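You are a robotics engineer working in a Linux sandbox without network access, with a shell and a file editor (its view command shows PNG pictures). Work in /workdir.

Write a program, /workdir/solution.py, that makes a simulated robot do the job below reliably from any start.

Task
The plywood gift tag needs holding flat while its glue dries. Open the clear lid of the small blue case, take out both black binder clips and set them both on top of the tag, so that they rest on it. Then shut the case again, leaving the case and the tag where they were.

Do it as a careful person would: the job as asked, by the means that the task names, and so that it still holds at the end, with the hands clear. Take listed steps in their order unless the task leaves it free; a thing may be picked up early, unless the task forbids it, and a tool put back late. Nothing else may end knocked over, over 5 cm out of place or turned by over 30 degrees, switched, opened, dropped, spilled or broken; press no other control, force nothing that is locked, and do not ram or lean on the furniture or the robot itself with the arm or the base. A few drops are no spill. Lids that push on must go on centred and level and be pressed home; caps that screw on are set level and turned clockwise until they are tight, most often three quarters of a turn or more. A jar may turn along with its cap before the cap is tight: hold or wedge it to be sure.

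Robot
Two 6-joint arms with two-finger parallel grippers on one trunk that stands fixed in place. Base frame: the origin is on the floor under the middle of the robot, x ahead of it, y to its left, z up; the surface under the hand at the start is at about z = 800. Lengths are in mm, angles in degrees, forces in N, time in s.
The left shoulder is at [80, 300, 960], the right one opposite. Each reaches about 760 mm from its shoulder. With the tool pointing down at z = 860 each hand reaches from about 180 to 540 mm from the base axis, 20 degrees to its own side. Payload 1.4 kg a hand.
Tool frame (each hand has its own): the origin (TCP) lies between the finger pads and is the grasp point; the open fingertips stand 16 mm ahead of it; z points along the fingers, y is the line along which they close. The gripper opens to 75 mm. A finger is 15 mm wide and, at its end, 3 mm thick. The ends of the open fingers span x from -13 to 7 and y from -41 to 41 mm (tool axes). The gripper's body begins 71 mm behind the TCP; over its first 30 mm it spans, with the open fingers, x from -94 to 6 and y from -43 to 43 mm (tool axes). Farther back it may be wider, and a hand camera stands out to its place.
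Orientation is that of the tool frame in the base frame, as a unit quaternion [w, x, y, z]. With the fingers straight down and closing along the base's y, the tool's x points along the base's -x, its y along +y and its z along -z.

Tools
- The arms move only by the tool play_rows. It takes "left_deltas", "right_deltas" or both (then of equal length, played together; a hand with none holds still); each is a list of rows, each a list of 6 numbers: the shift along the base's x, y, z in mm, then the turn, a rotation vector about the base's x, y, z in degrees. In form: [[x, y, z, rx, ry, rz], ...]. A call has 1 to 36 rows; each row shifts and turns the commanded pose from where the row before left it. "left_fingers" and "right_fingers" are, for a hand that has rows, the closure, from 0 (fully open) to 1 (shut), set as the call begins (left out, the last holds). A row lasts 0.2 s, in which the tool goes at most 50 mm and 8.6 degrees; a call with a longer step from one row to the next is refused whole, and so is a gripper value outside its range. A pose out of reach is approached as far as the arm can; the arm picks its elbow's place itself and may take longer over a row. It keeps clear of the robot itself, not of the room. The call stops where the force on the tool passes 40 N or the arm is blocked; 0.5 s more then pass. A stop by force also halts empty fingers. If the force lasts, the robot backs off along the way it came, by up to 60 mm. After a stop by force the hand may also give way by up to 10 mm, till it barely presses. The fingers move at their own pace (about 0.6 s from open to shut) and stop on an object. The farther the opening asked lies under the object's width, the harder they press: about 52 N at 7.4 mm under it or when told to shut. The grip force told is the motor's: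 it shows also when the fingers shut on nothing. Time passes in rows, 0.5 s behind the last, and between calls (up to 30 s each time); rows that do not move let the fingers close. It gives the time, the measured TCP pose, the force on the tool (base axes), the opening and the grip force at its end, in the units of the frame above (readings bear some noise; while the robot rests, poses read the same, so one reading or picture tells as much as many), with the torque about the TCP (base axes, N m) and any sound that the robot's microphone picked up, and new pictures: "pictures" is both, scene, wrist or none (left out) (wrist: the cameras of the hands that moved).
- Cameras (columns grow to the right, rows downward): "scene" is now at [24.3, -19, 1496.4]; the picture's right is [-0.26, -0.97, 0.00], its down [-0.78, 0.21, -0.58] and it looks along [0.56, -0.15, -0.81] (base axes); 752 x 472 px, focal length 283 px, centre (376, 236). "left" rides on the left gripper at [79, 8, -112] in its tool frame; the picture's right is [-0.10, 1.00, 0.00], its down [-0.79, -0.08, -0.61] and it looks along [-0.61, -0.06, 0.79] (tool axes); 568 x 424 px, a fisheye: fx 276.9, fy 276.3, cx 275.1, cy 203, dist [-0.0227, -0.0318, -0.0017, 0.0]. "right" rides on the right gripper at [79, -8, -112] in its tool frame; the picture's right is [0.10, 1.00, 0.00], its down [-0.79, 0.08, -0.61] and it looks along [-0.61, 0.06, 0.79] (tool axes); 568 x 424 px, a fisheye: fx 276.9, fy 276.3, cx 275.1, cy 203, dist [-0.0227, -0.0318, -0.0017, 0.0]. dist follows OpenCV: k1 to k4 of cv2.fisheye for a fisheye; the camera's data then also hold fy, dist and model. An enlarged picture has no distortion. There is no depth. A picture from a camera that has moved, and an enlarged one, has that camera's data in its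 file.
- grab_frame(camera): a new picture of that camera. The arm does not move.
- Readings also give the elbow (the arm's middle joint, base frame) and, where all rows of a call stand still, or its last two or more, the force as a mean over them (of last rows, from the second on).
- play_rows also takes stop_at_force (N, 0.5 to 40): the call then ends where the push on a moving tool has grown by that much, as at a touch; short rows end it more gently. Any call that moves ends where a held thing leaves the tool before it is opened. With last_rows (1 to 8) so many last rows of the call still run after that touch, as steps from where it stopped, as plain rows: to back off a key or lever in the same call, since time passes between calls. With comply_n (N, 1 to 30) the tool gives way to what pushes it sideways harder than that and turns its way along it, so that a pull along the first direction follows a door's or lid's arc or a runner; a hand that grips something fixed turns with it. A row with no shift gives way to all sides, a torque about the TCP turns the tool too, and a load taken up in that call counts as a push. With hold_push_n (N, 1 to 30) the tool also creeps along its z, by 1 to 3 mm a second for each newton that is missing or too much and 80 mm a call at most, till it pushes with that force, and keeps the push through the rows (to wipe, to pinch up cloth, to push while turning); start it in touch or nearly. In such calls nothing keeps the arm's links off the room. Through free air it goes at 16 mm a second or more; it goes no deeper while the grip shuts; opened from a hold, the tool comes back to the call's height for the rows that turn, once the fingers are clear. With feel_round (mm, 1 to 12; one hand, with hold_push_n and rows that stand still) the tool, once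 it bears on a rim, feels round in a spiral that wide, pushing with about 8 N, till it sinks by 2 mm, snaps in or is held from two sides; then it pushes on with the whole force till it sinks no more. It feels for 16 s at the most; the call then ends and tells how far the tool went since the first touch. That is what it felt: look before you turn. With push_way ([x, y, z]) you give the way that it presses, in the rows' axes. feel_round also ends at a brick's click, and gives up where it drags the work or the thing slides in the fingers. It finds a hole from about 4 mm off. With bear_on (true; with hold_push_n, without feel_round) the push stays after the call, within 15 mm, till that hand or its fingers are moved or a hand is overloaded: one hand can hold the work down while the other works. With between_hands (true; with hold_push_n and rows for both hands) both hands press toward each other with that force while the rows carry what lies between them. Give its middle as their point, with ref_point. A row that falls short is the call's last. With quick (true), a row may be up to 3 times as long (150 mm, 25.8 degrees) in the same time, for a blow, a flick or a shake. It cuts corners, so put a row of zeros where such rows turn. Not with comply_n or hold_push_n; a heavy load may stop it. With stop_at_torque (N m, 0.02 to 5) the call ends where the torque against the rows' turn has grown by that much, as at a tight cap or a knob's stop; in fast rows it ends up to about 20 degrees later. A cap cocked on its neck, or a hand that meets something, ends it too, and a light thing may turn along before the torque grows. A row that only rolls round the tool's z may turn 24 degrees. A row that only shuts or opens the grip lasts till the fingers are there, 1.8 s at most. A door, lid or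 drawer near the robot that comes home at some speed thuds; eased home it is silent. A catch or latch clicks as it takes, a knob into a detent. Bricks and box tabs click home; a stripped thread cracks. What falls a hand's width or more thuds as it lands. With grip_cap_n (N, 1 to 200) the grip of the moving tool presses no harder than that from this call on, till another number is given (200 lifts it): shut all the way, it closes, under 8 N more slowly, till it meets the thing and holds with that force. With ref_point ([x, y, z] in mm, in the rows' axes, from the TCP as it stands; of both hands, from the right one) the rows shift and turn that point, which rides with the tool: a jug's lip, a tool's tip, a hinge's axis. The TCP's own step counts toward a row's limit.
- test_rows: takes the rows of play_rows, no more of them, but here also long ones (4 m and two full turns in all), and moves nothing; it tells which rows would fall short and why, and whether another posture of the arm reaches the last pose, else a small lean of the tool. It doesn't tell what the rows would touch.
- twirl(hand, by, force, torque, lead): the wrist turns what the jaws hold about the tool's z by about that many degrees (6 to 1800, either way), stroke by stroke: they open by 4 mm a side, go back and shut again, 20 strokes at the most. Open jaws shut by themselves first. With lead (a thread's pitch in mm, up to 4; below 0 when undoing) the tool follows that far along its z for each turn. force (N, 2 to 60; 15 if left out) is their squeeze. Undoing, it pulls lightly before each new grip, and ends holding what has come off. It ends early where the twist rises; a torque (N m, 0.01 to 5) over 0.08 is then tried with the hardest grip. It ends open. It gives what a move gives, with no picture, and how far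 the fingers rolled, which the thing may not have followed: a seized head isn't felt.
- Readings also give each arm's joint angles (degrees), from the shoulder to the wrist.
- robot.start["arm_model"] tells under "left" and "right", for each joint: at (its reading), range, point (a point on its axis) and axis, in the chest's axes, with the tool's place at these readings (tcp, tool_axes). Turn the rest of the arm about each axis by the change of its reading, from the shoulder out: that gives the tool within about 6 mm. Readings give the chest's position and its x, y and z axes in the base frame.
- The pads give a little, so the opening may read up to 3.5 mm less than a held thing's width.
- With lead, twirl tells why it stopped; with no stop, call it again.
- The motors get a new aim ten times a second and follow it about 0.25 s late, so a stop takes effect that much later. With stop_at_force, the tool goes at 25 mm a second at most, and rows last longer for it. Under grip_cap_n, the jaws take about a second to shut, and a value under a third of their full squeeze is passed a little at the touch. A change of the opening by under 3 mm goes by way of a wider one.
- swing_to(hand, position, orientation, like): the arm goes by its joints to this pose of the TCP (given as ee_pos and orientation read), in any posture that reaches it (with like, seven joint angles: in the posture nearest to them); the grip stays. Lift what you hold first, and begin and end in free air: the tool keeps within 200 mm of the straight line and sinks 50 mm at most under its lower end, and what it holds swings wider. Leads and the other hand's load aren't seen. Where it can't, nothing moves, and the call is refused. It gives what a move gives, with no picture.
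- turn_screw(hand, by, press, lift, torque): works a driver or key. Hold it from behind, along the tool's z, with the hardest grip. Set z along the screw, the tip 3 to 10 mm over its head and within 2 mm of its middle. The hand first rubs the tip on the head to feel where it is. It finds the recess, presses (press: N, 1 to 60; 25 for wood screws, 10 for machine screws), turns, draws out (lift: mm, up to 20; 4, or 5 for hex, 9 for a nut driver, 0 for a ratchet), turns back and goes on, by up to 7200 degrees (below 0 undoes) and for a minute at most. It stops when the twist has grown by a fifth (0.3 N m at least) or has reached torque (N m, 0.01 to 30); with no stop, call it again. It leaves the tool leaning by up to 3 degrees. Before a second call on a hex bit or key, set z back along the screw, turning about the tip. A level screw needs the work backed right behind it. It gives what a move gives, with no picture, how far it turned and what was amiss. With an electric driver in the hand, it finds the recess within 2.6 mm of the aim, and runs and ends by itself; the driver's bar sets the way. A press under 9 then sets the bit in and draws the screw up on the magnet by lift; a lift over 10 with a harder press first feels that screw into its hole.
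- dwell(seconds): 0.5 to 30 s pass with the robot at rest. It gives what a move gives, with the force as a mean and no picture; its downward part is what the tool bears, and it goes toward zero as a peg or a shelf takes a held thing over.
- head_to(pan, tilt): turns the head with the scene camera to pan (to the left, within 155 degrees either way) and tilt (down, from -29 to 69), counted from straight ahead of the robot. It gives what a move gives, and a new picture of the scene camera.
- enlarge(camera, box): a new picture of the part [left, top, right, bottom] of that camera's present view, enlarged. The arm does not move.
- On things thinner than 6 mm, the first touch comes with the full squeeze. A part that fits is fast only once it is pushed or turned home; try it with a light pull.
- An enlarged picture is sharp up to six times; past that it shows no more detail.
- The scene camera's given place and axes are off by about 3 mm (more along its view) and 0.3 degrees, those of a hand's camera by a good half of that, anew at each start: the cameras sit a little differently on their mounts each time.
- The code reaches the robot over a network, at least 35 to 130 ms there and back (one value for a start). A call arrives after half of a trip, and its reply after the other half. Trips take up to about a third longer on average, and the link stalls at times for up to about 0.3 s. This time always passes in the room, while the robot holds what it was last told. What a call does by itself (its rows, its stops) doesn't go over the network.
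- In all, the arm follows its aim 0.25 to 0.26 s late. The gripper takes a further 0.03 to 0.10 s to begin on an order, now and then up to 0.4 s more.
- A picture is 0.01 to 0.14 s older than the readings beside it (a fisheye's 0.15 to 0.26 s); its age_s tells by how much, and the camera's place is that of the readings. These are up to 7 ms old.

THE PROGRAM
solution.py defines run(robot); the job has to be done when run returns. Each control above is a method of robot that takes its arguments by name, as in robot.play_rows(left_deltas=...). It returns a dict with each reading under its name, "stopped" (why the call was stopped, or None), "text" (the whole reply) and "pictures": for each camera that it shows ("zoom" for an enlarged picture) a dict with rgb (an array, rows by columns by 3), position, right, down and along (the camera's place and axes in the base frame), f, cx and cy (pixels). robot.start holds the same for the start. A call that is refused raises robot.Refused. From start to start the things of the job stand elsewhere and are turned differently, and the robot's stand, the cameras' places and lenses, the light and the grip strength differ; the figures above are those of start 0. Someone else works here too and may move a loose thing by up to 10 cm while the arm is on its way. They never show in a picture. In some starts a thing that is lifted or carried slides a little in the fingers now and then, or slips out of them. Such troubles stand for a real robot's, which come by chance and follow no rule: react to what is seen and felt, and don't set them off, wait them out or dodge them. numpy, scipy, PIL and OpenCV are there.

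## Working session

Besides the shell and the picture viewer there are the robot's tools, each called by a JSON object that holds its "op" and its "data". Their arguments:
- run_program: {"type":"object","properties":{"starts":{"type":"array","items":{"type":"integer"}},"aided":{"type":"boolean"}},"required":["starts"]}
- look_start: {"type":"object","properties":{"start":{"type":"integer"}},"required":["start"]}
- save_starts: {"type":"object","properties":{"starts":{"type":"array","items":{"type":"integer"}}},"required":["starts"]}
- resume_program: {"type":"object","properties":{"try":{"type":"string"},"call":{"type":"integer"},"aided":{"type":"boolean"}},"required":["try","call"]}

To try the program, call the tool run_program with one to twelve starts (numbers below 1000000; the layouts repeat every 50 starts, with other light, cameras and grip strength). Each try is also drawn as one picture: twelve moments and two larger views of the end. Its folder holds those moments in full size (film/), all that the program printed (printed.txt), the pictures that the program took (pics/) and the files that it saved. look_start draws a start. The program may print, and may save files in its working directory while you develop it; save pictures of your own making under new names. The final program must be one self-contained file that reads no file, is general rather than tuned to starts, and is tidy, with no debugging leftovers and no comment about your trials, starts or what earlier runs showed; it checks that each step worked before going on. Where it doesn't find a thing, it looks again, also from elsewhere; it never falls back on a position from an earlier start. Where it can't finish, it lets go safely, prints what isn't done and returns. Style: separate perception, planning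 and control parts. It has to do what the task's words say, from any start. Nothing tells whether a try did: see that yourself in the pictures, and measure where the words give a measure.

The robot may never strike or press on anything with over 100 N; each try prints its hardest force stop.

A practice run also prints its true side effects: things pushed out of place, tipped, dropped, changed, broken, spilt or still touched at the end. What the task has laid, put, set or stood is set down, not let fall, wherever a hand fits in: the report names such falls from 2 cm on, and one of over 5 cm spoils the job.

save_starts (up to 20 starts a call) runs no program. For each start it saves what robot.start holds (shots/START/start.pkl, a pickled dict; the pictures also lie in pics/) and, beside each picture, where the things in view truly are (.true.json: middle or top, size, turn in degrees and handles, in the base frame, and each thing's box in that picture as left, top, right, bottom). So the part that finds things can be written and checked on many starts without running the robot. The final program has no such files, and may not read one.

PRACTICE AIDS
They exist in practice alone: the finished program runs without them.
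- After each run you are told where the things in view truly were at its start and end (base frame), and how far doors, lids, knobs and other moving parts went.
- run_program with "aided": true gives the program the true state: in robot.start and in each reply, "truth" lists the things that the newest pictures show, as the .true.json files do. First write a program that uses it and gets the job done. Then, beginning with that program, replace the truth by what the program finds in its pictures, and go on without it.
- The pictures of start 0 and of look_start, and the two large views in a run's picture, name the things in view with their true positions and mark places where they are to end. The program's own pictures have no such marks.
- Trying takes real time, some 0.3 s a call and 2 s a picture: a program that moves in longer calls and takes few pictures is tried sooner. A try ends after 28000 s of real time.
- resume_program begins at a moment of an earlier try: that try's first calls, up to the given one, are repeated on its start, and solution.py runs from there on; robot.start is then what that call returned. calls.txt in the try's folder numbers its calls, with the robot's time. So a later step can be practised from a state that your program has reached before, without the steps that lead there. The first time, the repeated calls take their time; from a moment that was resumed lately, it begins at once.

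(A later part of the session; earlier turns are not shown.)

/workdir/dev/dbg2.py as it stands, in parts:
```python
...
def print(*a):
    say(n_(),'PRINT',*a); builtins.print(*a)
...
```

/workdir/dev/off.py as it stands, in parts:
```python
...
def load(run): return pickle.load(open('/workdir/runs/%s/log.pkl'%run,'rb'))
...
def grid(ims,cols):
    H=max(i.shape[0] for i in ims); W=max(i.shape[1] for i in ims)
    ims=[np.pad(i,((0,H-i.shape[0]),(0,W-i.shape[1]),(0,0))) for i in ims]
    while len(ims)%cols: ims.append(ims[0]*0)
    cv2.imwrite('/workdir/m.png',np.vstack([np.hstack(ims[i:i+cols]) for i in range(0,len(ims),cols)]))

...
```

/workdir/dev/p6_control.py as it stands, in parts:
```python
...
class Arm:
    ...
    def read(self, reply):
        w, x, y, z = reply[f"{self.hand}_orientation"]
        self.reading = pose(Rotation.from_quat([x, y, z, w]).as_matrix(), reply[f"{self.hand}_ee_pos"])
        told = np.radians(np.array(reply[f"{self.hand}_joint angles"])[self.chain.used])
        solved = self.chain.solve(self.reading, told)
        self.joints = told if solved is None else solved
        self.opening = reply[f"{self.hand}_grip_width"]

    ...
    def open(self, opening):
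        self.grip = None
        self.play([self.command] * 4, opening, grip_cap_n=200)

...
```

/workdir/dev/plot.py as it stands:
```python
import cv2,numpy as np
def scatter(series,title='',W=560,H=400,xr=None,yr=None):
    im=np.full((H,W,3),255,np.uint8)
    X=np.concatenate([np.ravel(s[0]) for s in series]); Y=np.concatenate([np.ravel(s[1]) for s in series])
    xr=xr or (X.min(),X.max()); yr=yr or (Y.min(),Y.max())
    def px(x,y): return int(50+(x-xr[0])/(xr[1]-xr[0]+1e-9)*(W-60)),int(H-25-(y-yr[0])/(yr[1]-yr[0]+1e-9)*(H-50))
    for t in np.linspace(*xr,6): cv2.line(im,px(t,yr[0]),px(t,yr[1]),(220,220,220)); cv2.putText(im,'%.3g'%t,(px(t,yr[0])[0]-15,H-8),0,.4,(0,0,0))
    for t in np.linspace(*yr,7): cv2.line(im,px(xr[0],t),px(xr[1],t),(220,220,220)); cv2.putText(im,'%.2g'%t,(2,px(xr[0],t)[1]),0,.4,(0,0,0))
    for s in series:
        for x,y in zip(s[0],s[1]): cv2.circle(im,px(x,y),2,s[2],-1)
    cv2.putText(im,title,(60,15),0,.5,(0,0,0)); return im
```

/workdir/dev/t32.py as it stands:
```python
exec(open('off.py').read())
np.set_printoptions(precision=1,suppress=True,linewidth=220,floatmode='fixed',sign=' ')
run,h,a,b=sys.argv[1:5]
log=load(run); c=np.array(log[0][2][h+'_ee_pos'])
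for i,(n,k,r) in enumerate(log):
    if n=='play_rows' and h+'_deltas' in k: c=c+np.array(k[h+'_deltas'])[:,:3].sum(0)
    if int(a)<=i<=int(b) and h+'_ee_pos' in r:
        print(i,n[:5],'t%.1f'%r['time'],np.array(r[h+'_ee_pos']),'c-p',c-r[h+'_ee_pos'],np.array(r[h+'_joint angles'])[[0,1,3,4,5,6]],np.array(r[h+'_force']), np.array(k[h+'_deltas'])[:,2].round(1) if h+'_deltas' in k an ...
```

```bash
cd /workdir/dev; python3 t32.py 020_start9 left 54 74 | cut -c1-200; python3 t32.py 020_start19 left 48 62 | cut -c1-200; python3 - <<'E'
exec(open('off.py').read())
L=load('020_start9'); print(L[61][2]['text'][:900]); print(L[64][2]['text'][:500]); print(L[0][2]['arm_model']['left']['range'])
for run,i in (('020_start9',61),('020_start19',52),('020_start5',60)):
  for k,j,d in pickle.load(open('../runs/%s/notes.pkl'%run,'rb')):
    if k=='play' and j==i: print(np.degrees(d['commands'])[-6:])
E
```

```text
54 play_ t124.7 [ 457.8   53.1  873.4] c-p [ 0.8 -2.1  1.0] [  33.9   30.5   92.2   31.0  104.6   36.1] [-2.4  1.6  0.4] 
56 play_ t128.1 [ 458.6   52.5  832.2] c-p [-2.4  0.7 -4.6] [  33.9   34.2   96.3   23.1  104.7   36.2] [-0.6  1.8 -0.2] [-2.7 -9.5 -5.0 -5.0 -5.0 -5.0 -5.0 -5.0 -3.3 -1.5]
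57 play_ t129.2 [ 458.7   52.6  832.9] c-p [-0.3 -1.0  3.6] [  33.9   34.1   96.4   23.0  104.8   36.2] [ 1.8 -0.5  0.7] [ 4.4  3.1  1.3]
58 play_ t131.8 [ 459.7   51.9  833.1] c-p [-1.3 -0.3  3.4] [  34.0   34.0   96.7   22.3  104.9   36.2] [-0.4  1.8 -0.9] [ 0.0  0.0  0.0  0.0  0.0  0.0  0.0  0.0]
59 play_ t134.1 [ 459.5   52.6  872.7] c-p [ 1.2 -2.5 13.1] [  33.9   31.1   91.4   31.3  104.9   36.1] [ 0.0  0.8 -2.4] [ 9.4  7.0  7.0  7.0  7.0  7.0  3.3  1.5]
61 play_ t139.4 [ 461.9 -161.7  886.2] c-p [-16.7   5.5 -30.4] [ 47.6  66.4  27.7  52.4  77.4 -29.7] [-8.3 11.1  1.6] 
64 play_ t141.2 [ 441.8 -140.9  834.0] c-p [  1.7 -13.9  -5.0] [ 47.6  69.1  31.2  55.3  77.3 -29.7] [-1.0  2.1 -3.0] 
65 play_ t142.2 [ 447.6 -146.3  850.1] c-p [ -3.5  -9.2 -19.1] [ 47.5  68.1  30.2  54.8  77.3 -29.7] [-13.2  13.9  -1.7] [ 3.5 -1.5]
66 play_ t143.7 [ 442.3 -140.3  836.1] c-p [  1.8 -15.2  -5.1] [ 47.5  68.8  31.3  55.4  77.3 -29.7] [-18.0  18.1  -3.9] [ 0.0  0.0  0.0  0.0]
67 play_ t146.3 [ 441.5 -138.0  835.8] c-p [-11.1 427.1  35.4] [ 47.4  68.5  31.9  55.6  77.2 -30.0] [ 9.1 -9.9  2.1] 
68 play_ t147.7 [ 440.9 -137.3  834.8] c-p [-10.5 426.4  36.4] [ 47.4  68.7  31.8  55.9  77.2 -30.0] [ 9.1 -9.7  2.6] [ 0.0  0.0  0.0  0.0]
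69 play_ t150.7 [ 436.6 -134.9  839.1] c-p [-14.7 860.5  86.2] [ 47.7  68.6  30.6  58.1  77.6 -29.9] [  8.4 -10.1   0.0] 
70 play_ t152.0 [ 436.3 -134.4  836.5] c-p [-14.4 860.0  88.8] [ 47.6  68.8  30.7  58.0  77.6 -29.9] [ 9.2 -9.7 -0.4] [ 0.0  0.0  0.0  0.0]
71 play_ t161.2 [ 422.2  314.8  899.9] c-p [-18.5 865.6  79.4] [ -1.4  20.5  97.8  50.5  87.6 -16.9] [-0.8 -0.2 -0.1] 
72 play_ t163.3 [ 359.5  384.4  913.0] c-p [-21.0 866.2  77.2] [-13.8  11.9 105.9  54.0  89.8 -14.3] [ 3.3  0.1  0.2] [ 1.5  1.5  1.6  1.6  1.6  1.6  1.6  0.0]
48 play_ t101.7 [471.0 -38.6 832.5] c-p [-1.6  2.5 -7.9] [  43.2   43.3   83.6   21.3  112.0   42.0] [-0.9  0.6  1.3] [-0.5 -0.4 -0.2]
49 play_ t104.2 [471.3 -39.1 831.6] c-p [-1.9  3.0 -7.0] [  43.2   43.5   83.4   21.3  111.9   42.0] [-1.4  0.4  2.1] [ 0.0  0.0  0.0  0.0  0.0  0.0  0.0  0.0]
50 play_ t105.8 [469.9 -39.6 853.7] c-p [ 1.5 -2.2 12.1] [  43.4   41.6   81.3   25.4  111.8   41.8] [ 0.2  0.0 -1.7] [ 22.3   7.0   7.0   3.3   1.5]
52 play_ t109.2 [599.5 -55.9 890.2] c-p [ -5.1   5.8 -20.9] [ 34.0  70.2  22.7  44.8  95.7  13.4] [-9.3  6.5  0.0] 
55 play_ t111.2 [604.5 -58.9 885.5] c-p [-11.6   9.8 -42.6] [ 34.0  68.7  27.6  39.8  95.7  13.4] [-1.4  0.8 -3.0] [ 23.7  -5.0  -5.0  -5.0  -5.0  -5.0  -5.0 -18.4  -1.5]
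56 play_ t112.2 [592.3 -51.7 852.3] c-p [ -1.2   3.8 -68.5] [ 34.0  71.6  26.8  43.1  95.6  13.5] [ 6.1 -4.5  0.8] 
57 play_ t113.8 [593.1 -52.0 849.7] c-p [ -2.0   4.1 -65.9] [ 34.0  71.7  27.3  42.4  95.7  13.5] [ 5.8 -3.3  0.2] [ 0.0  0.0  0.0  0.0]
58 play_ t116.7 [583.7 -46.0 840.4] c-p [-161.1  388.2  -11.7] [ 34.0  71.6  28.2  44.5  95.5  13.5] [-7.3  4.0 -0.1] 
59 play_ t118.0 [583.9 -46.9 839.7] c-p [-161.3  389.1  -11.0] [ 34.1  71.1  29.5  43.4  95.6  13.5] [12.1 -8.0  1.4] [ 0.0  0.0  0.0  0.0]
60 play_ t127.0 [ 406.9  351.5  903.8] c-p [-165.3  389.8  -17.0] [-8.0 19.2 98.6 52.1 88.9 -7.5] [ 4.9  1.1  0.8] 
61 play_ t128.6 [ 362.5  378.7  910.6] c-p [-164.8  389.3  -17.3] [-14.2  13.9 104.0  55.5  87.9 -10.7] [ 3.1 -0.4  0.6] [ 1.6  1.6  1.6  1.6  0.0]
time: 139.4
left_ee_pos: [461.9, -161.7, 886.2]
left_orientation: [0.267, 0.619, 0.723, -0.148]
left_force: [-8.3, 11.1, 1.6]
left_moment: [-0.08, -0.09, 0.08]
left_grip_width: 31.5
left_grip_force: 39.9
left_joint angles: [47.6, 66.4, 0.0, 27.7, 52.4, 77.4, -29.7]
left_elbow: [236.7, 107.0, 1066.0]
right_ee_pos: [358.0, -374.6, 901.5]
right_orientation: [0.008, 0.017, 1.0, -0.003]
right_force: [2.9, 0.0, 0.2]
right_moment: [-0.05, -0.02, -0.03]
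right_grip_width: 41.0
right_grip_force: 0.0
right_joint angles: [-12.5, 18.4, 0.0, 101.0, 59.6, 90.1, -10.5]
right_elbow: [161.1, -321.9, 1210.0]
left joints allow a turn about the tool's z of: [90.0, -10.0]
chest position: [-0.1, -0.0, 960.0]
chest axes: [[1.0, 0.0, 0.0], [0.0, 1.0, 0.0], [0.0, 0.0, 1.0]]
head pan, tilt: [0.0, 55.9]
time: 141.2
left_ee_pos: [441.8, -140.9, 834.0]
left_orientation: [0.191, 0.625, 0.744, -0.14]
left_force: [-1.0, 2.1, -3.0]
left_moment: [0.06, 0.03, 0.0]
left_grip_width: 31.2
left_grip_force: 40.3
left_joint angles: [47.6, 69.1, 0.0, 31.2, 55.3, 77.3, -29.7]
left_elbow: [240.0, 103.3, 1054.1]
right_ee_pos: [358.1, -374.7, 901.3]
right_orientation: [0.008, 0.017, 1.0, -0.004]
right_force: [1.1, -0.2, 0.4]
right_moment: [-0.01, 0.0, 0.01]
right_grip_width: 41.0
right_grip_force: 0.1
right_joint
[[-148.0, 173.0], [-88.0, 118.0], [0.0, 0.0], [2.0, 175.0], [-88.0, 88.0], [2.0, 178.0], [-118.0, 118.0]]
[[ 44.7  60.8  42.2  49.5  82.9 -14.2]
 [ 45.6  63.   38.4  51.   81.2 -18.1]
 [ 46.4  65.2  34.4  52.6  79.5 -21.9]
 [ 47.2  67.5  30.3  54.4  77.8 -25.8]
 [ 48.   69.8  25.9  56.2  76.1 -29.6]
 [ 48.   69.9  25.9  56.3  76.1 -29.6]]
[[ 37.9  58.2  50.   36.  102.5  25.7]
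 [ 36.8  61.4  43.8  38.1 100.7  22.6]
 [ 35.8  64.5  37.5  40.3  98.9  19.5]
 [ 34.7  67.7  31.2  42.6  97.   16.3]
 [ 33.7  70.9  24.6  45.   95.2  13.2]
 [ 33.7  70.9  24.6  45.   95.2  13.2]]
[[ 43.6  68.3  25.4  69.5 109.5  46. ]
 [ 45.   70.7  21.5  71.2 109.7  46.8]
 [ 45.   68.5  24.6  69.2 109.7  46.8]
 [ 45.   67.4  28.4  66.5 109.7  46.8]
 [ 45.   67.1  29.8  65.4 109.7  46.8]
 [ 45.   67.   30.4  65.  109.7  46.8]]
```

View /workdir/runs/020_start9/film.png

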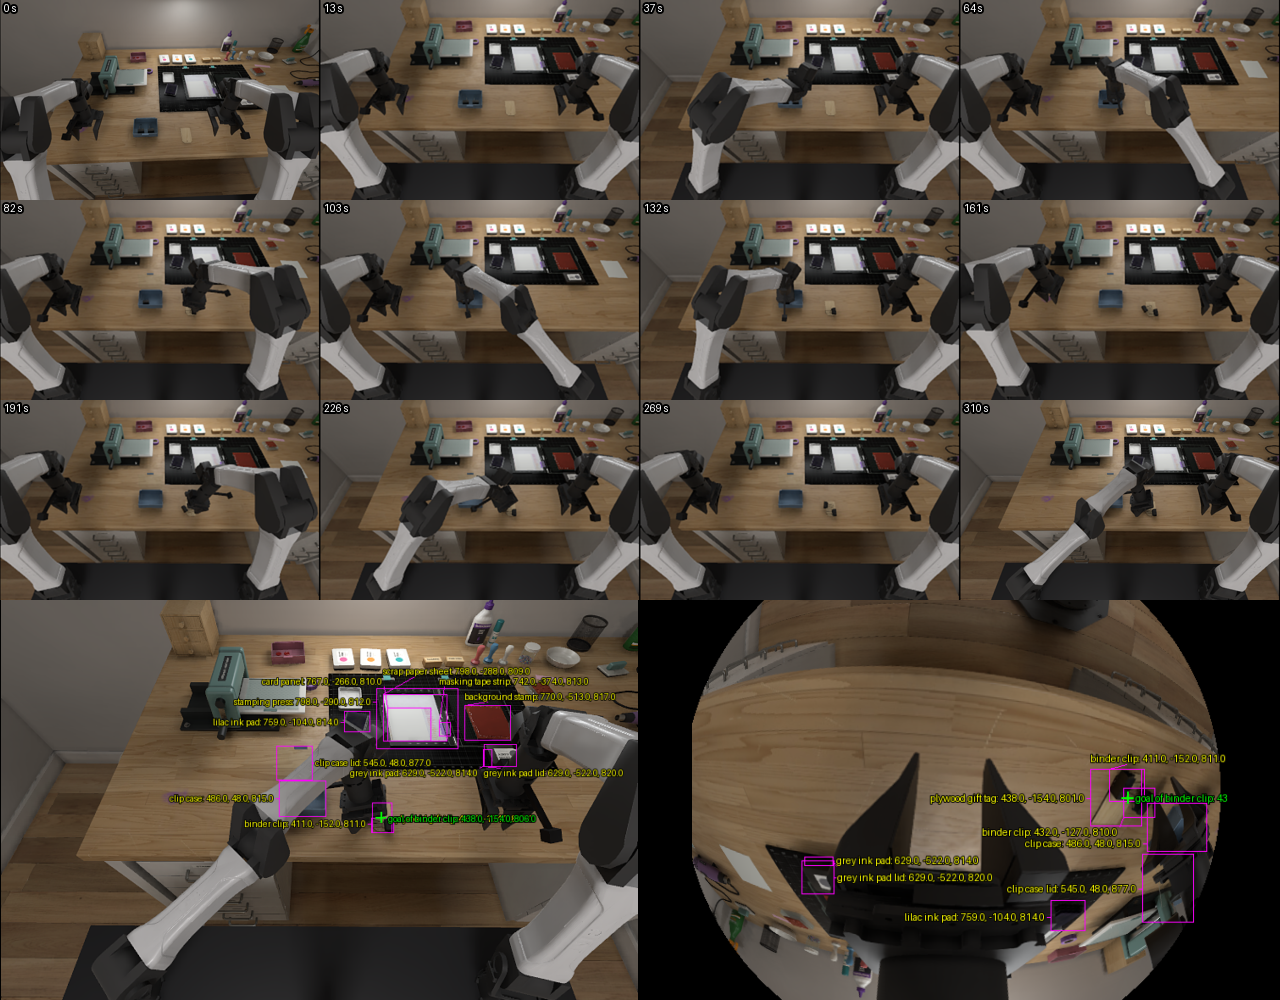

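```bash
cd /workdir/dev; cat > t37.py <<'E'
exec(open('off.py').read())
from plot import scatter
D=[]
for d in sorted(sum([glob.glob('../runs/%s_*'%a) for a in sys.argv[1:]],[])):
    notes=pickle.load(open(d+'/notes.pkl','rb')); last=None
    for kind,i,k in notes:
        if kind=='play': last=k
        if kind=='follow' and last is not None and len(last['commands'])>3:
            c=np.degrees(last['commands']); v=np.abs(np.diff(c[-4:],axis=0))[:,:4]
            miss=k['goal'][:3,3]-k['pose'][:3,3]
            D.append((np.degrees(last['joints'][2]),np.linalg.norm(miss),miss[2],np.median(v[:,1]),np.median(v[:,2]),len(c)))
D=np.array(D); fast=D[:,3]>1.2
grid([scatter([(D[~fast,0],D[~fast,1],(255,0,0)),(D[fast,0],D[fast,1],(0,0,255))],'miss against elbow (red: fast shoulder at the end)',yr=(0,12),W=800,H=500),
      scatter([(D[:,3],D[:,1],(255,0,0))],'miss against shoulder speed',yr=(0,12),W=800,H=500)],2)
for a,b in ((0,35),(35,45),(45,55),(55,70),(70,90),(90,130)):
    m=(D[:,0]>=a)&(D[:,0]<b); print(a,b,m.sum(),'rms %.1f max %.1f'%(np.sqrt((D[m,1]**2).mean()),D[m,1].max()) if m.any() else '')
E
python3 t37.py 018 020
```

```text
0 35 24 rms 8.6 max 30.1
35 45 36 rms 4.8 max 11.9
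45 55 42 rms 2.0 max 3.4
55 70 57 rms 2.4 max 6.2
70 90 88 rms 2.4 max 7.5
90 130 226 rms 2.7 max 11.7
```

View /workdir/m.png

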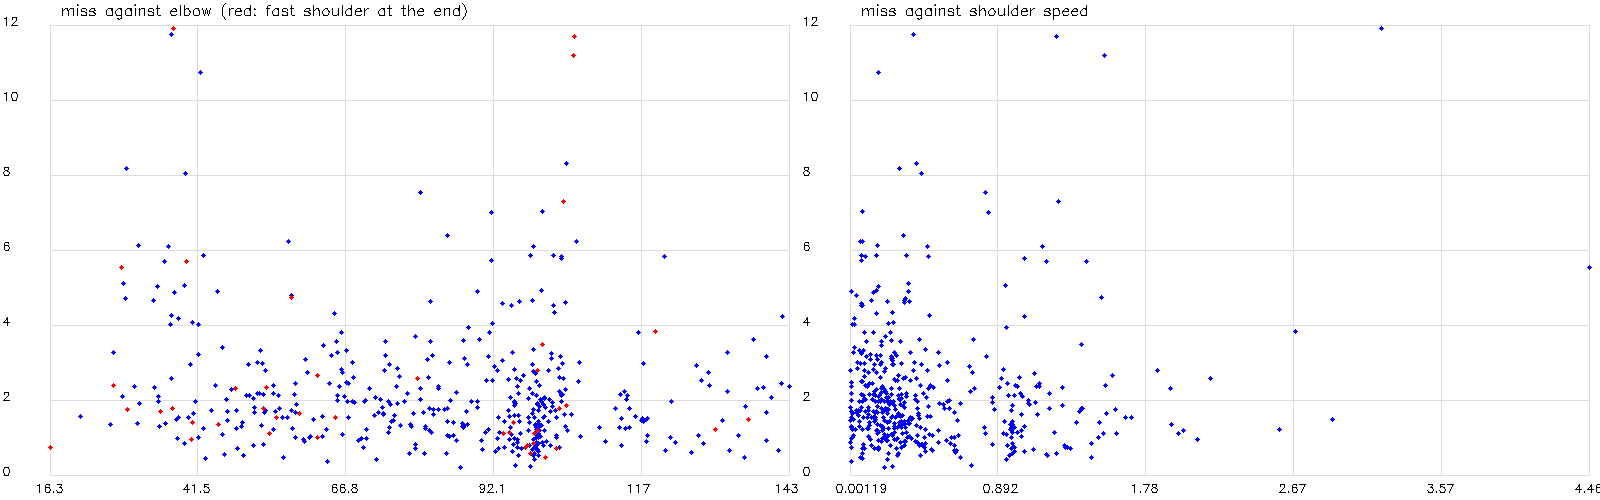

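```bash
cd /workdir/dev; wc -l p*.py dbg2.py b.sh; cat b.sh; cat p1_geom.py p2_things.py
```

```text
  164 p1_geom.py
  121 p2_things.py
  288 p3_percept.py
  242 p4_find.py
  311 p5_plan.py
  317 p6_control.py
   11 plot.py
   86 dbg2.py
    5 b.sh
 1545 total
#!/bin/sh
cd /workdir/dev
if [ "$1" = final ]; then cat p0_head.py p1_geom.py p2_things.py p3_percept.py p4_find.py p5_plan.py p6_control.py > ../solution.py
else cat p1_geom.py p2_things.py p3_percept.py p4_find.py p5_plan.py p6_control.py dbg2.py > ../solution.py; fi
python3 -m py_compile ../solution.py && echo built
from bisect import bisect_left
from contextlib import suppress
from dataclasses import dataclass, replace

import cv2
import numpy as np
from scipy.optimize import least_squares, nnls
from scipy.spatial.transform import Rotation

# ---------------------------------------------------------------- geometry

TABLE = 800.0


class Trouble(Exception):
    """A step could not be done."""


class Lost(Exception):
    """A thing could not be found."""


def pose(rotation, position):
    T = np.eye(4)
    T[:3, :3] = rotation
    T[:3, 3] = position
    return T


def turn(vector):
    """Rotation matrix of a rotation vector in radians."""
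    return cv2.Rodrigues(np.asarray(vector, float))[0]


def turn_between(A, B):
    """Rotation vector, in base axes, that turns pose A into pose B."""
    return Rotation.from_matrix(B[:3, :3] @ A[:3, :3].T).as_rotvec()


def apply(T, points):
    return np.asarray(points, float) @ T[:3, :3].T + T[:3, 3]


def inverse(T):
    return pose(T[:3, :3].T, -T[:3, :3].T @ T[:3, 3])


def shifted(T, shift):
    return pose(T[:3, :3], T[:3, 3] + shift)


def flat(x, y, yaw, z=TABLE):
    """Pose of a thing that lies flat; yaw in degrees."""
    return pose(turn([0, 0, np.radians(yaw)]), [x, y, z])


def yaw_of(T):
    return np.degrees(np.arctan2(T[1, 0], T[0, 0]))


def wrap(degrees):
    return (degrees + 180) % 360 - 180


def blend(A, B, share):
    return pose(turn(share * turn_between(A, B)) @ A[:3, :3], A[:3, 3] + share * (B[:3, 3] - A[:3, 3]))


def tool_pose(position, yaw, pitch, point=(0, 0, 0), roll=0):
    """The tool heading along yaw, leaning forward by pitch and rolled about itself, with its point at position."""
    R = Rotation.from_euler("ZYZ", [yaw, 180 - pitch, roll], degrees=True).as_matrix()
    return pose(R, np.asarray(position, float) - R @ np.asarray(point, float))


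def lattice(*values):
    """All combinations of the values, one a row."""
    return np.stack(np.meshgrid(*values, indexing="ij"), -1).reshape(-1, len(values)).astype(float)


class Chain:
    """Kinematics of one arm, in radians and in the base frame."""

    def __init__(self, start, hand):
        model = start["arm_model"][hand]
        self.used = [i for i, axis in enumerate(model["axis"]) if np.any(axis)]
        chest = pose(np.array(start["chest axes"]).T, start["chest position"])
        self.rest = np.radians(np.array(model["at"])[self.used])
        self.limits = np.radians(np.array(model["range"])[self.used])
        self.points = apply(chest, np.array(model["point"])[self.used])
        axes = np.array(model["axis"])[self.used] @ chest[:3, :3].T
        self.axes = axes / np.linalg.norm(axes, axis=1, keepdims=True)
        self.tool = chest @ pose(Rotation.from_matrix(np.array(model["tool_axes"]).T).as_matrix(), model["tcp"])

    def links(self, q):
        """The tool's pose, and a point and the direction of each joint's axis."""
        T, points, axes = np.eye(4), [], []
        for point, axis, angle in zip(self.points, self.axes, q - self.rest):
            points.append(apply(T, point))
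            axes.append(T[:3, :3] @ axis)
            R = turn(axis * angle)
            T = T @ pose(R, point - R @ point)
        return T @ self.tool, np.array(points), np.array(axes)

    def forward(self, q):
        return self.links(q)[0]

    def levers(self, q):
        """How the tool's position changes with each joint."""
        T, points, axes = self.links(q)
        return np.cross(axes, T[:3, 3] - points).T

    def solve(self, goal, q=None):
        """Joint angles that reach the pose, or None."""
        q = self.rest if q is None else q
        weight = np.array([1, 1, 1, 200, 200, 200.0])
        for _ in range(30):
            T, points, axes = self.links(q)
            miss = weight * np.r_[goal[:3, 3] - T[:3, 3], turn_between(T, goal)]
            if np.linalg.norm(miss) < 0.02:
                return q
            J = weight[:, None] * np.vstack([np.cross(axes, T[:3, 3] - points).T, axes.T])
            step = np.linalg.solve(J.T @ J + 25 * np.eye(len(q)), J.T @ miss)
            q = q + step * min(1, 0.4 / np.abs(step).max())
        return None

    def room(self, q):
        """Degrees left to the nearest joint limit."""
        return np.degrees(np.minimum(q - self.limits[:, 0], self.limits[:, 1] - q)).min()


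class TrueChain:
    """Where the tool truly is at given joint readings: an offset in each joint, and a shift of the whole."""

    def __init__(self, chain):
        self.chain = chain
        self.sightings, self.fault, self.leftover = [], np.zeros(9), (np.eye(3), np.zeros(3))

    def modelled(self, joints, fault):
        return shifted(self.chain.forward(joints + fault[:6]), fault[6:])

    def pose_at(self, joints):
        T = self.modelled(joints, self.fault)
        return pose(self.leftover[0] @ T[:3, :3], T[:3, 3] + self.leftover[1])

    def joints_for(self, goal, near=None, room=2):
        """The joint readings at which the tool stands at the goal, with room degrees to spare; or None."""
        T = pose(self.leftover[0].T @ goal[:3, :3], goal[:3, 3] - self.leftover[1] - self.fault[6:])
        joints = self.chain.solve(T, (self.chain.rest if near is None else near) + self.fault[:6])
        return None if joints is None or self.chain.room(joints - self.fault[:6]) < room else joints - self.fault[:6]

    def learn(self, joints, seen):
        """Takes in where the tool was seen to stand at these readings."""
        self.sightings.append((joints, seen))

        def misses(fault):
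            pairs = [(self.modelled(q, fault), T) for q, T in self.sightings[-12:]]
            return np.r_[np.ravel([np.r_[T[:3, 3] - M[:3, 3], 200 * turn_between(M, T)] for M, T in pairs]),
                         fault[:6] / np.radians([0.7, 0.7, 1, 3, 3, 3]), fault[6:] / 15]

        self.fault = least_squares(misses, self.fault, loss="soft_l1", x_scale=[0.01] * 6 + [3] * 3).x
        model = self.modelled(joints, self.fault)
        self.leftover = (turn(turn_between(model, seen)), seen[:3, 3] - model[:3, 3])


# ---------------------------------------------------------------- the things' shapes
# Each thing's frame has its origin under its middle, on what it stands on.

UP = (0, 0, 1)


class Wireframe:
    """Points along a thing's edges, from lines of corners, each with the normal of the face it borders."""

    def __init__(self, lines, spacing):
        rows = []
        for corners, normal in lines:
            corners = np.array(corners, float)
            for a, b in zip(corners, corners[1:]):
                length = np.linalg.norm(b - a)
                count = max(1, round(length / spacing))
                rows += [(a + (b - a) * (k + 0.5) / count, (b - a) / length, normal) for k in range(count)]
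        self.points, self.directions, self.normals = np.array(rows).transpose(1, 0, 2)


def prism(corners, height):
    """Edge lines of an upright prism over corners given anticlockwise."""
    sides = list(zip(corners, corners[1:] + corners[:1]))
    return [([(*a, height), (*b, height)], UP) for a, b in sides] + [
        ([(*a, height), (*a, 0), (*b, 0), (*b, height)], (b[1] - a[1], a[0] - b[0], 0)) for a, b in sides]


def rectangle(x, y):
    return [(-x, -y), (x, -y), (x, y), (-x, y)]


# The case: x runs from the tab toward the hinge.
CASE_X, CASE_Y, CASE_Z, CASE_WALL = 45.0, 60.0, 30.0, 2.2
CASE_BODY = lattice((-CASE_X, CASE_X), (-CASE_Y, CASE_Y), (0, CASE_Z))
CASE_MOUTH = lattice((CASE_WALL - CASE_X, CASE_X - CASE_WALL), (CASE_WALL - CASE_Y, CASE_Y - CASE_WALL), (CASE_Z,))
CASE_EDGES = Wireframe(prism(rectangle(CASE_X, CASE_Y), CASE_Z)
                       + prism(rectangle(CASE_X - CASE_WALL, CASE_Y - CASE_WALL), CASE_Z)[:4], 4)
HINGE = np.array([46.0, 0.0, 31.0])
HINGE_BAR = np.array([HINGE + [2.5 * np.cos(a), y, 2.5 * np.sin(a)]
                      for a in np.arange(0, 6.28, 0.785) for y in (-50, 50)])
LID_LENGTH, TAB_END, TAB_WIDTH = 91.0, 99.2, 32.0
TAB_EDGES = Wireframe([([(-45, 16, 32), (-53.2, 16, 32), (-53.2, -16, 32), (-45, -16, 32)], UP)], 1)

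# A clip: x runs from its spine toward the wire handles; it lies on the spine's edge and the handles' tip.
CLIP_WIDTH = 32.0
SPINE_TOP, SPINE_FOOT, PLATE_END, JAW = (-25.1, 16.3), (-26.9, 0.7), (-9.8, 14.6), (-5.7, 6.5)
HANDLE = [(-5.7, 12, 7), (-1, 5.5, 6.3), (21, 6, 3.8), (24.3, 3, 3.5)]


def clip_line(*corners):
    return [(x, side * CLIP_WIDTH / 2, z) for (x, z), side in corners]


CLIP_EDGES = Wireframe(
    [(clip_line((SPINE_TOP, 1), (PLATE_END, 1), (PLATE_END, -1), (SPINE_TOP, -1), (SPINE_TOP, 1)), UP),
     (clip_line((SPINE_TOP, 1), (SPINE_FOOT, 1), (SPINE_FOOT, -1), (SPINE_TOP, -1)), (-1, 0, 0.1)),
     (clip_line((JAW, 1), (JAW, -1)), (0.9, 0, 0.4)),
     (HANDLE + [(x, -y, z) for x, y, z in HANDLE[::-1]], UP)]
    + [(clip_line((SPINE_TOP, s), (JAW, s), (SPINE_FOOT, s)), (0, s, 0)) for s in (1, -1)], 2)
CLIP_PLATE = np.array([-17.5, 0, 15.5])
CLIP_UNDERSIDE = np.vstack([lattice(np.linspace(-27, -6, 5), np.linspace(-16, 16, 7), [0]),
                            lattice(np.linspace(-1, 25, 6), (-6, 6), [0])])

# The tag: x runs toward the end with the hole.
TAG_Z = 3.0
TAG_CORNERS = [(-42, -24), (32, -24), (42, -14), (42, 14), (32, 24), (-42, 24)]
TAG_EDGES = Wireframe([(line, normal) for line, normal in prism(TAG_CORNERS, TAG_Z)[:6]]
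                      + [(line[1:3], normal) for line, normal in prism(TAG_CORNERS, TAG_Z)[6:]]
                      + [([(33 + 2.5 * np.cos(a), 2.5 * np.sin(a), TAG_Z) for a in np.linspace(0, 6.28, 9)], UP)], 3)


# The hand, in the tool frame.
FULL_OPENING = 75.0
TIP = (0, 0, 16)
HOUSING = np.vstack([lattice(np.linspace(-94, 6, 8), np.linspace(-43, 43, 7), (-71, -101)),
                     lattice(np.linspace(61, 97, 4), np.linspace(-26, 26, 5), (-94, -130))])


def finger(opening, side):
    """Points on both faces of a finger."""
    return np.array([(x, side * (opening / 2 + y), TIP[2] - back)
                     for back in (0, 4, 8, 13, 18, 24, 30, 38, 48, 60, 75)
                     for x in np.linspace(-5.5 - 1.07 * back, 6, 3 + min(back, 30) // 4)
                     for y in (0, np.interp(back, (0, 27, 75), (2.6, 7, 24)))])


def hand_points(opening):
    return np.vstack([finger(opening, 1), finger(opening, -1), HOUSING])


@dataclass
class Scene:
    """The poses of the things, and the lid's angle."""

    case: np.ndarray
    lid: float
    tag: np.ndarray
    clips: list


def lid_point(case, angle, radius, across=0.0):
    """The point of the lid at that distance from the hinge."""
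    angle = np.radians(angle)
    return apply(case, HINGE + [-radius * np.cos(angle), across, radius * np.sin(angle)])


def off_tag(points):
    """How far points, given in the tag's frame, lie outside its outline; negative inside."""
    x, y = points[..., 0], np.abs(points[..., 1])
    return np.max([np.abs(x) - 42, y - 24, (x + y - 56) / np.sqrt(2)], 0)


def in_case(case, points):
    return (np.abs(apply(inverse(case), points)[..., :2]) < (CASE_X, CASE_Y)).all(-1)


def ground(case, tag, points):
    """The height of what a thing at these points would lie on."""
    return TABLE + 2.0 * in_case(case, points) + TAG_Z * (off_tag(apply(inverse(tag), points)) < 0)
```

```bash
cd /workdir/dev; cat p5_plan.py
```

```text
# ---------------------------------------------------------------- planning: keeping clear
# A block is a frame, half its size in x and y, and the height of its top; it reaches all the way down.

STEP, HOVER = 14.0, 32.0
PICK_OPENING, RELEASE_OPENING, LID_OPENING = 41.0, 38.0, 48.0
TABLE_BLOCK = (np.eye(4), (2000, 2000), TABLE + TAG_Z)


def clip_blocks(clip):
    return [(clip @ flat(-16.3, 0, 0, 0), (10.7, 16), clip[2, 3] + 17),
            (clip @ flat(-3.5, 0, 0, 0), (2.5, 10), clip[2, 3] + 8),
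            (clip @ flat(12, 0, 0, 0), (13, 6.8), clip[2, 3] + 8)]


def blocks_of(scene):
    case, wall, rim = scene.case, CASE_WALL / 2, TABLE + CASE_Z
    blocks = [(case @ flat(s * (CASE_X - wall), 0, 0, 0), (wall, CASE_Y), rim) for s in (1, -1)]
    blocks += [(case @ flat(0, s * (CASE_Y - wall), 0, 0), (CASE_X, wall), rim) for s in (1, -1)]
    slope = np.radians(scene.lid)
    for radius in np.arange(5, TAB_END, 10):
        x, y, z = lid_point(case, scene.lid, radius)
        half = (5 * abs(np.cos(slope)) + 1, CASE_Y if radius < LID_LENGTH else TAB_WIDTH / 2)
        blocks.append((flat(x, y, yaw_of(case)), half, z + 5 * np.sin(slope) + 1))
    return blocks + [block for clip in scene.clips for block in clip_blocks(clip)]


def clearance(points, blocks):
    """The least distance of a set of points, or of each of several sets, from the blocks."""
    least = np.full(points.shape[:-2], 1e3)
    for frame, half, top in blocks:
        gaps = np.concatenate([np.abs(apply(inverse(frame), points)[..., :2]) - half, points[..., 2:] - top], -1)
        distances = np.linalg.norm(np.maximum(gaps, 0), axis=-1) + np.minimum(gaps.max(-1), 0)
        least = np.minimum(least, distances.min(-1))
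    return least


def raised(T, height):
    return shifted(T, [0, 0, height])


def reaches(model, poses, room=5):
    joints = None
    for T in poses:
        joints = model.joints_for(T, joints, room)
        if joints is None:
            return False
    return True


def route(model, stops, body, blocks, margin, ceiling=1100.0):
    """Poses through the stops, as the joints would go, lifted just enough to keep the body clear; or None."""
    start, goal = stops[0], stops[-1]
    joints = [model.joints_for(T, room=0) for T in stops]
    if any(q is None for q in joints):
        return None
    poses = [start]
    for A, B, first, last in zip(stops, stops[1:], joints, joints[1:]):
        length = max(np.linalg.norm(B[:3, 3] - A[:3, 3]), 160 * np.linalg.norm(turn_between(A, B)))
        poses += [model.pose_at(q) for q in np.linspace(first, last, int(length / STEP) + 2)[1:]]
    heights, floors = np.arange(min(start[2, 3], goal[2, 3]), max(ceiling, start[2, 3], goal[2, 3]) + 1), []
    for T in poses:
        points = apply(T, body) - [0, 0, T[2, 3]]
        if clearance(points + [0, 0, heights[-1]], blocks) < margin:
            return None
        floors.append(heights[bisect_left(heights, margin, key=lambda z: clearance(points + [0, 0, z], blocks))])
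    apart = np.maximum(np.abs(np.subtract.outer(*[np.arange(len(poses))] * 2)) - 3, 0)
    levels = np.maximum((floors - 0.5 * STEP * apart).max(1), np.linspace(start[2, 3], goal[2, 3], len(poses)))
    poses = [raised(T, z - T[2, 3]) for T, z in zip(poses, levels)]
    path = straight(start, poses[0], 7) + poses[1:] + straight(poses[-1], goal, 7)
    return path if reaches(model, path, 2) else None


def passage(model, start, goal, opening, blocks):
    """A way for an empty hand over the things, drawn back toward the robot at either end if need be; or None."""
    for margin in (12, 7, 3):
        for first, last in ((0, 0), (0, 45), (45, 0), (45, 45), (90, 90)):
            detour = [shifted(end, [-back, 0, 0]) for end, back in ((start, first), (goal, last)) if back]
            path = route(model, [start, *detour, goal], hand_points(opening), blocks + [TABLE_BLOCK], margin)
            if path:
                return path
    return None


def straight(start, goal, pace):
    """Poses on the straight way to the goal, at most pace mm apart, easing off at the end."""
    length = max(np.linalg.norm(goal[:3, 3] - start[:3, 3]), 220 * np.linalg.norm(turn_between(start, goal)))
    left, step, path = 0.0, min(pace, 1.5), []
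    while not path or left < length:
        path.append(blend(start, goal, 1 - left / max(length, 1e-6)))
        left, step = left + step, min(pace, 2.2 * step)
    return path[::-1]


# ---------------------------------------------------------------- planning: the lid
# The case is light and slides at a touch. So the lid is lifted on one finger, slid under its tab. To shut it, the
# open fingers draw it forward as far as it stays up by itself; from there it is let down by its tab, held lightly.

LID_SHUT, LID_RESTS, LID_PINCHED, LID_OPEN = 5.0, 72.0, 79.0, 105.0


@dataclass
class Stroke:
    """A swing of the lid to an angle: the way, in the case's frame, of one point of the left hand."""

    lid: float
    way: list
    point: tuple
    pitches: tuple
    entry: tuple = (0, 0, HOVER)
    roll: float = 0.0
    pinch: bool = False

    def path(self, case, hand, pitch):
        """The hand's poses, from where it hovers before the way to the way's end."""
        side = 1 if hand == "left" else -1
        return [tool_pose(position, yaw_of(case), pitch, np.multiply(self.point, (1, side, 1)), side * self.roll)
                for position in apply(case, [np.add(self.way[0], self.entry), *self.way])]


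def sweep(first, last, easing):
    """Angles from the first to the last, ever closer together toward the end."""
    left, angles = 0.0, []
    while left < abs(last - first):
        angles.append(last - np.sign(last - first) * left)
        left += min(3, 0.4 + easing * left)
    return [first, *angles[::-1]]


def arc(angles, radii):
    """Points of the lid at these angles, in the case's frame."""
    return [lid_point(np.eye(4), angle, radius) for angle, radius in np.broadcast(angles, radii)]


def opening_stroke(lid):
    """The tab's edge rides on the finger without sliding, till the lid is steeper than the finger and meets its tip."""
    angles = np.array(sweep(0 if lid < LID_SHUT else lid - 15, LID_OPEN, 0.6))
    way = [edge + (6, 0, -3.5) for edge in arc(angles[angles < 30], TAB_END)]
    way += arc(angles[angles >= 30], np.interp(angles[angles >= 30], (45, 85), (TAB_END - 7, LID_LENGTH - 11)))
    way = [way[0] - (0, 0, depth) for depth in (8, 5.5, 3) if lid < LID_SHUT] + way
    return Stroke(LID_OPEN, way, (0, -LID_OPENING / 2, TIP[2]), (60, 55, 65, 70), (-28, 0, 16), roll=90)


def closing_stroke(lid):
    if lid < LID_PINCHED:
        return Stroke(0, arc(sweep(lid, -0.5, 0.08), TAB_END + 0.3), (0, 0, 12.5), (30, 35, 40, 45, 50), pinch=True)
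    return Stroke(LID_RESTS, arc(sweep(lid + 12, LID_RESTS, 0.6), LID_LENGTH), (6, 0, 2), tuple(range(20, 60, 5)))


def lookout(case):
    """Where a hand's camera sees the case well, clear of the lid at any angle."""
    return tool_pose(apply(case, [-62, 0, 70]), yaw_of(case), 30, TIP)


def plan_stroke(models, case, stroke):
    """The hand, and the pitch, for a stroke."""
    for room in (7, 3):
        for hand, model in models.items():
            for pitch in stroke.pitches:
                path = stroke.path(case, hand, pitch)
                if reaches(model, [lookout(case), raised(path[0], 15), *path, raised(path[-1], HOVER + 5)], room):
                    return hand, pitch
    raise Trouble("no hand reaches the lid")


# ---------------------------------------------------------------- planning: the clips

# Points of a clip, and how far outside the tag's outline each may lie while the clip rests on the tag.
FOOTING = np.array([[0, 0, 0], [-17, 0, 0], [-26.5, 0, 0], [-26.5, 16, 0], [-26.5, -16, 0], [24, 0, 0]])
LEEWAY = np.array([-6, -4, 4, 9, 9, 13])
# Where the second clip can lie from the first, with room for the fingers between.
NEIGHBOURS = [(x, side * y, 0) for x, y in ((0, 46), (-10, 46), (-20, 46), (-36, 29), (-42, 28)) for side in (1, -1)]
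ROOMY = 5.0


@dataclass
class Grip:
    """A hold across a clip's width: the hand's pitch, its heading from the handles', and how far the clip has slid."""

    hand: str
    pitch: float
    heading: float
    sag: float = 0.0

    def tool(self, clip):
        tip = apply(clip, [-17.5, 0, 2.5 + 6 * np.sin(np.radians(self.pitch)) + self.sag])
        return tool_pose(tip, yaw_of(clip) + self.heading, self.pitch, TIP)

    def held(self):
        """The clip's pose in the tool frame."""
        return inverse(self.tool(np.eye(4)))

    def body(self):
        """Points of the hand and of the clip in it, with room for the clip to slide."""
        return np.vstack([hand_points(CLIP_WIDTH), apply(self.held(), CLIP_UNDERSIDE - [0, 0, 7])])


GRIPS = [Grip(hand, pitch, heading)
         for heading in (0, 180) for pitch in (20, 25, 15, 30, 10, 35, 5, 0) for hand in ("left", "right")]


def slack(tag, footings):
    """By how many mm a clip could be off and still rest on the tag, from its footing points."""
    return (LEEWAY - off_tag(apply(inverse(tag), footings))).min(-1)


def rests_on(tag, clip):
    return slack(tag, apply(clip, FOOTING)) > 0


def merit(tag, footings):
    """The slack of places on the tag, as far as it is of use, and less for those far from the tag's middle."""
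    off_middle = np.linalg.norm(footings[..., 0, :2] - tag[:2, 3], axis=-1)
    return np.minimum(slack(tag, footings), ROOMY + 2) - 0.2 * np.maximum(off_middle - 22, 0)


def slots(scene):
    """Places on the tag for the next clip, best first: a score, its pose, and that of a clip still to follow."""
    tag, found = scene.tag, []
    taken = [block for clip in scene.clips if rests_on(tag, clip) for block in clip_blocks(clip)]
    spots = apply(tag, lattice(np.arange(-37.5, 38, 1.5), np.arange(-19.5, 20, 1.5), [TAG_Z]))
    body = np.vstack([apply(Grip("", 20, way).tool(np.eye(4)), hand_points(RELEASE_OPENING)) for way in (0, 180)]
                     + [CLIP_UNDERSIDE])
    body = body[body[:, 2] < 20]
    for yaw in yaw_of(tag) + np.arange(0, 360, 10):
        turned = flat(0, 0, yaw, 0)
        scores = merit(tag, spots[:, None] + apply(turned, FOOTING))
        near, scores = spots[scores > 0], scores[scores > 0]
        if taken:
            options = [(clearance(near[:, None] + apply(turned, body), taken), None)]
        else:
            options = [(merit(tag, near[:, None] + apply(turned, FOOTING + step)), step) for step in NEIGHBOURS]
        for others, step in options:
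            values = np.minimum(scores, others)
            best = (values + 0.01 * slack(tag, near[:, None] + apply(turned, FOOTING))).argmax()
            if values[best] > 1:
                slot = shifted(turned, near[best])
                found.append((values[best], slot, None if step is None else shifted(slot, apply(turned, step))))
    return sorted(found, key=lambda entry: -entry[0])


class ClipPlanner:
    """Finds how to bring one clip to the tag: at once, or by way of a place on the table for a better grip."""

    def __init__(self, models, scene):
        """The scene holds the other clip only."""
        self.models, self.scene, self.blocks = models, scene, blocks_of(scene)
        self.slots = slots(scene)

    def room(self, grip, clip, opening=PICK_OPENING):
        """The hand's clearance when it holds a clip lying there; far below zero where it does not reach."""
        tool = grip.tool(clip)
        if not reaches(self.models[grip.hand], [tool, raised(tool, HOVER + 10)], 7):
            return -1e3
        return clearance(apply(tool, hand_points(opening)), self.blocks)

    def carry(self, grip, start, place, height=48):
        """A way for a held clip to above a place, no higher than height, round the lid if need be; or None."""
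        goal, back = raised(grip.tool(place), 24), -self.scene.case[:3, 0]
        ceiling = grip.tool(flat(0, 0, 0))[2, 3] + height
        lifted = raised(start, ceiling - 5 - start[2, 3])
        for detour in ([], [shifted(lifted, 30 * back)], [shifted(lifted, 50 * back), shifted(goal, 40 * back)]):
            path = route(self.models[grip.hand], [start, *detour, goal], grip.body(), self.blocks + [TABLE_BLOCK], 8,
                         ceiling)
            if path:
                return path
        return None

    def slot_for(self, grip, least, start=None):
        """The best place on the tag for this grip, if one scores at least so much."""
        for score, slot, following in self.slots:
            if score < least:
                break
            if (all(self.room(grip, place, RELEASE_OPENING) > min(score, 3) - 1 for place in (slot, following)
                    if place is not None) and (start is None or self.carry(grip, start, slot))):
                return slot
        return None

    def relay(self, clip, picks, placers, bare):
        """A grip and a bare place on the table from which one of the placers can take the clip on."""
        spots = [spot for spot in bare if clearance(spot[None], self.blocks) > 45
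                 and off_tag(apply(inverse(self.scene.tag), spot)) > 45 and np.linalg.norm(spot - clip[:3, 3]) > 30]
        spots.sort(key=lambda spot: sum(np.linalg.norm(spot - thing[:3, 3]) ** 2 for thing in (clip, self.scene.tag)))
        for spot in spots[:60]:
            for yaw in (0, -20, 20, -45, 45, -70, 70):
                place = flat(*spot[:2], yaw)
                if any(self.room(grip, place) > 10 for grip in placers[:4]):
                    for grip in picks[:4]:
                        if self.room(grip, place) > 10 and self.carry(grip, grip.tool(clip), place):
                            return grip, place
        return None

    def plan(self, clip, bare):
        """The grip on the clip, and where to set it down."""
        rooms = [self.room(grip, clip) for grip in GRIPS]
        picks = [grip for grip, room in zip(GRIPS, rooms) if room > max(min(max(rooms), 4.5) - 1, -3)]
        if not picks:
            raise Trouble("no hand can take hold of a clip where it lies")
        best = self.slots[0][0] if self.slots else 0
        for least in (min(best - 0.5, ROOMY + 1), ROOMY - 1.5, 1):
            for grip in picks:
                slot = self.slot_for(grip, least, grip.tool(clip))
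                if slot is not None:
                    return grip, slot
            if least < ROOMY:
                placers = [grip for grip in GRIPS if self.slot_for(grip, least) is not None]
                way = placers and self.relay(clip, picks, placers, bare)
                if way:
                    return way
        raise Trouble("no hand can bring a clip to the tag")
```

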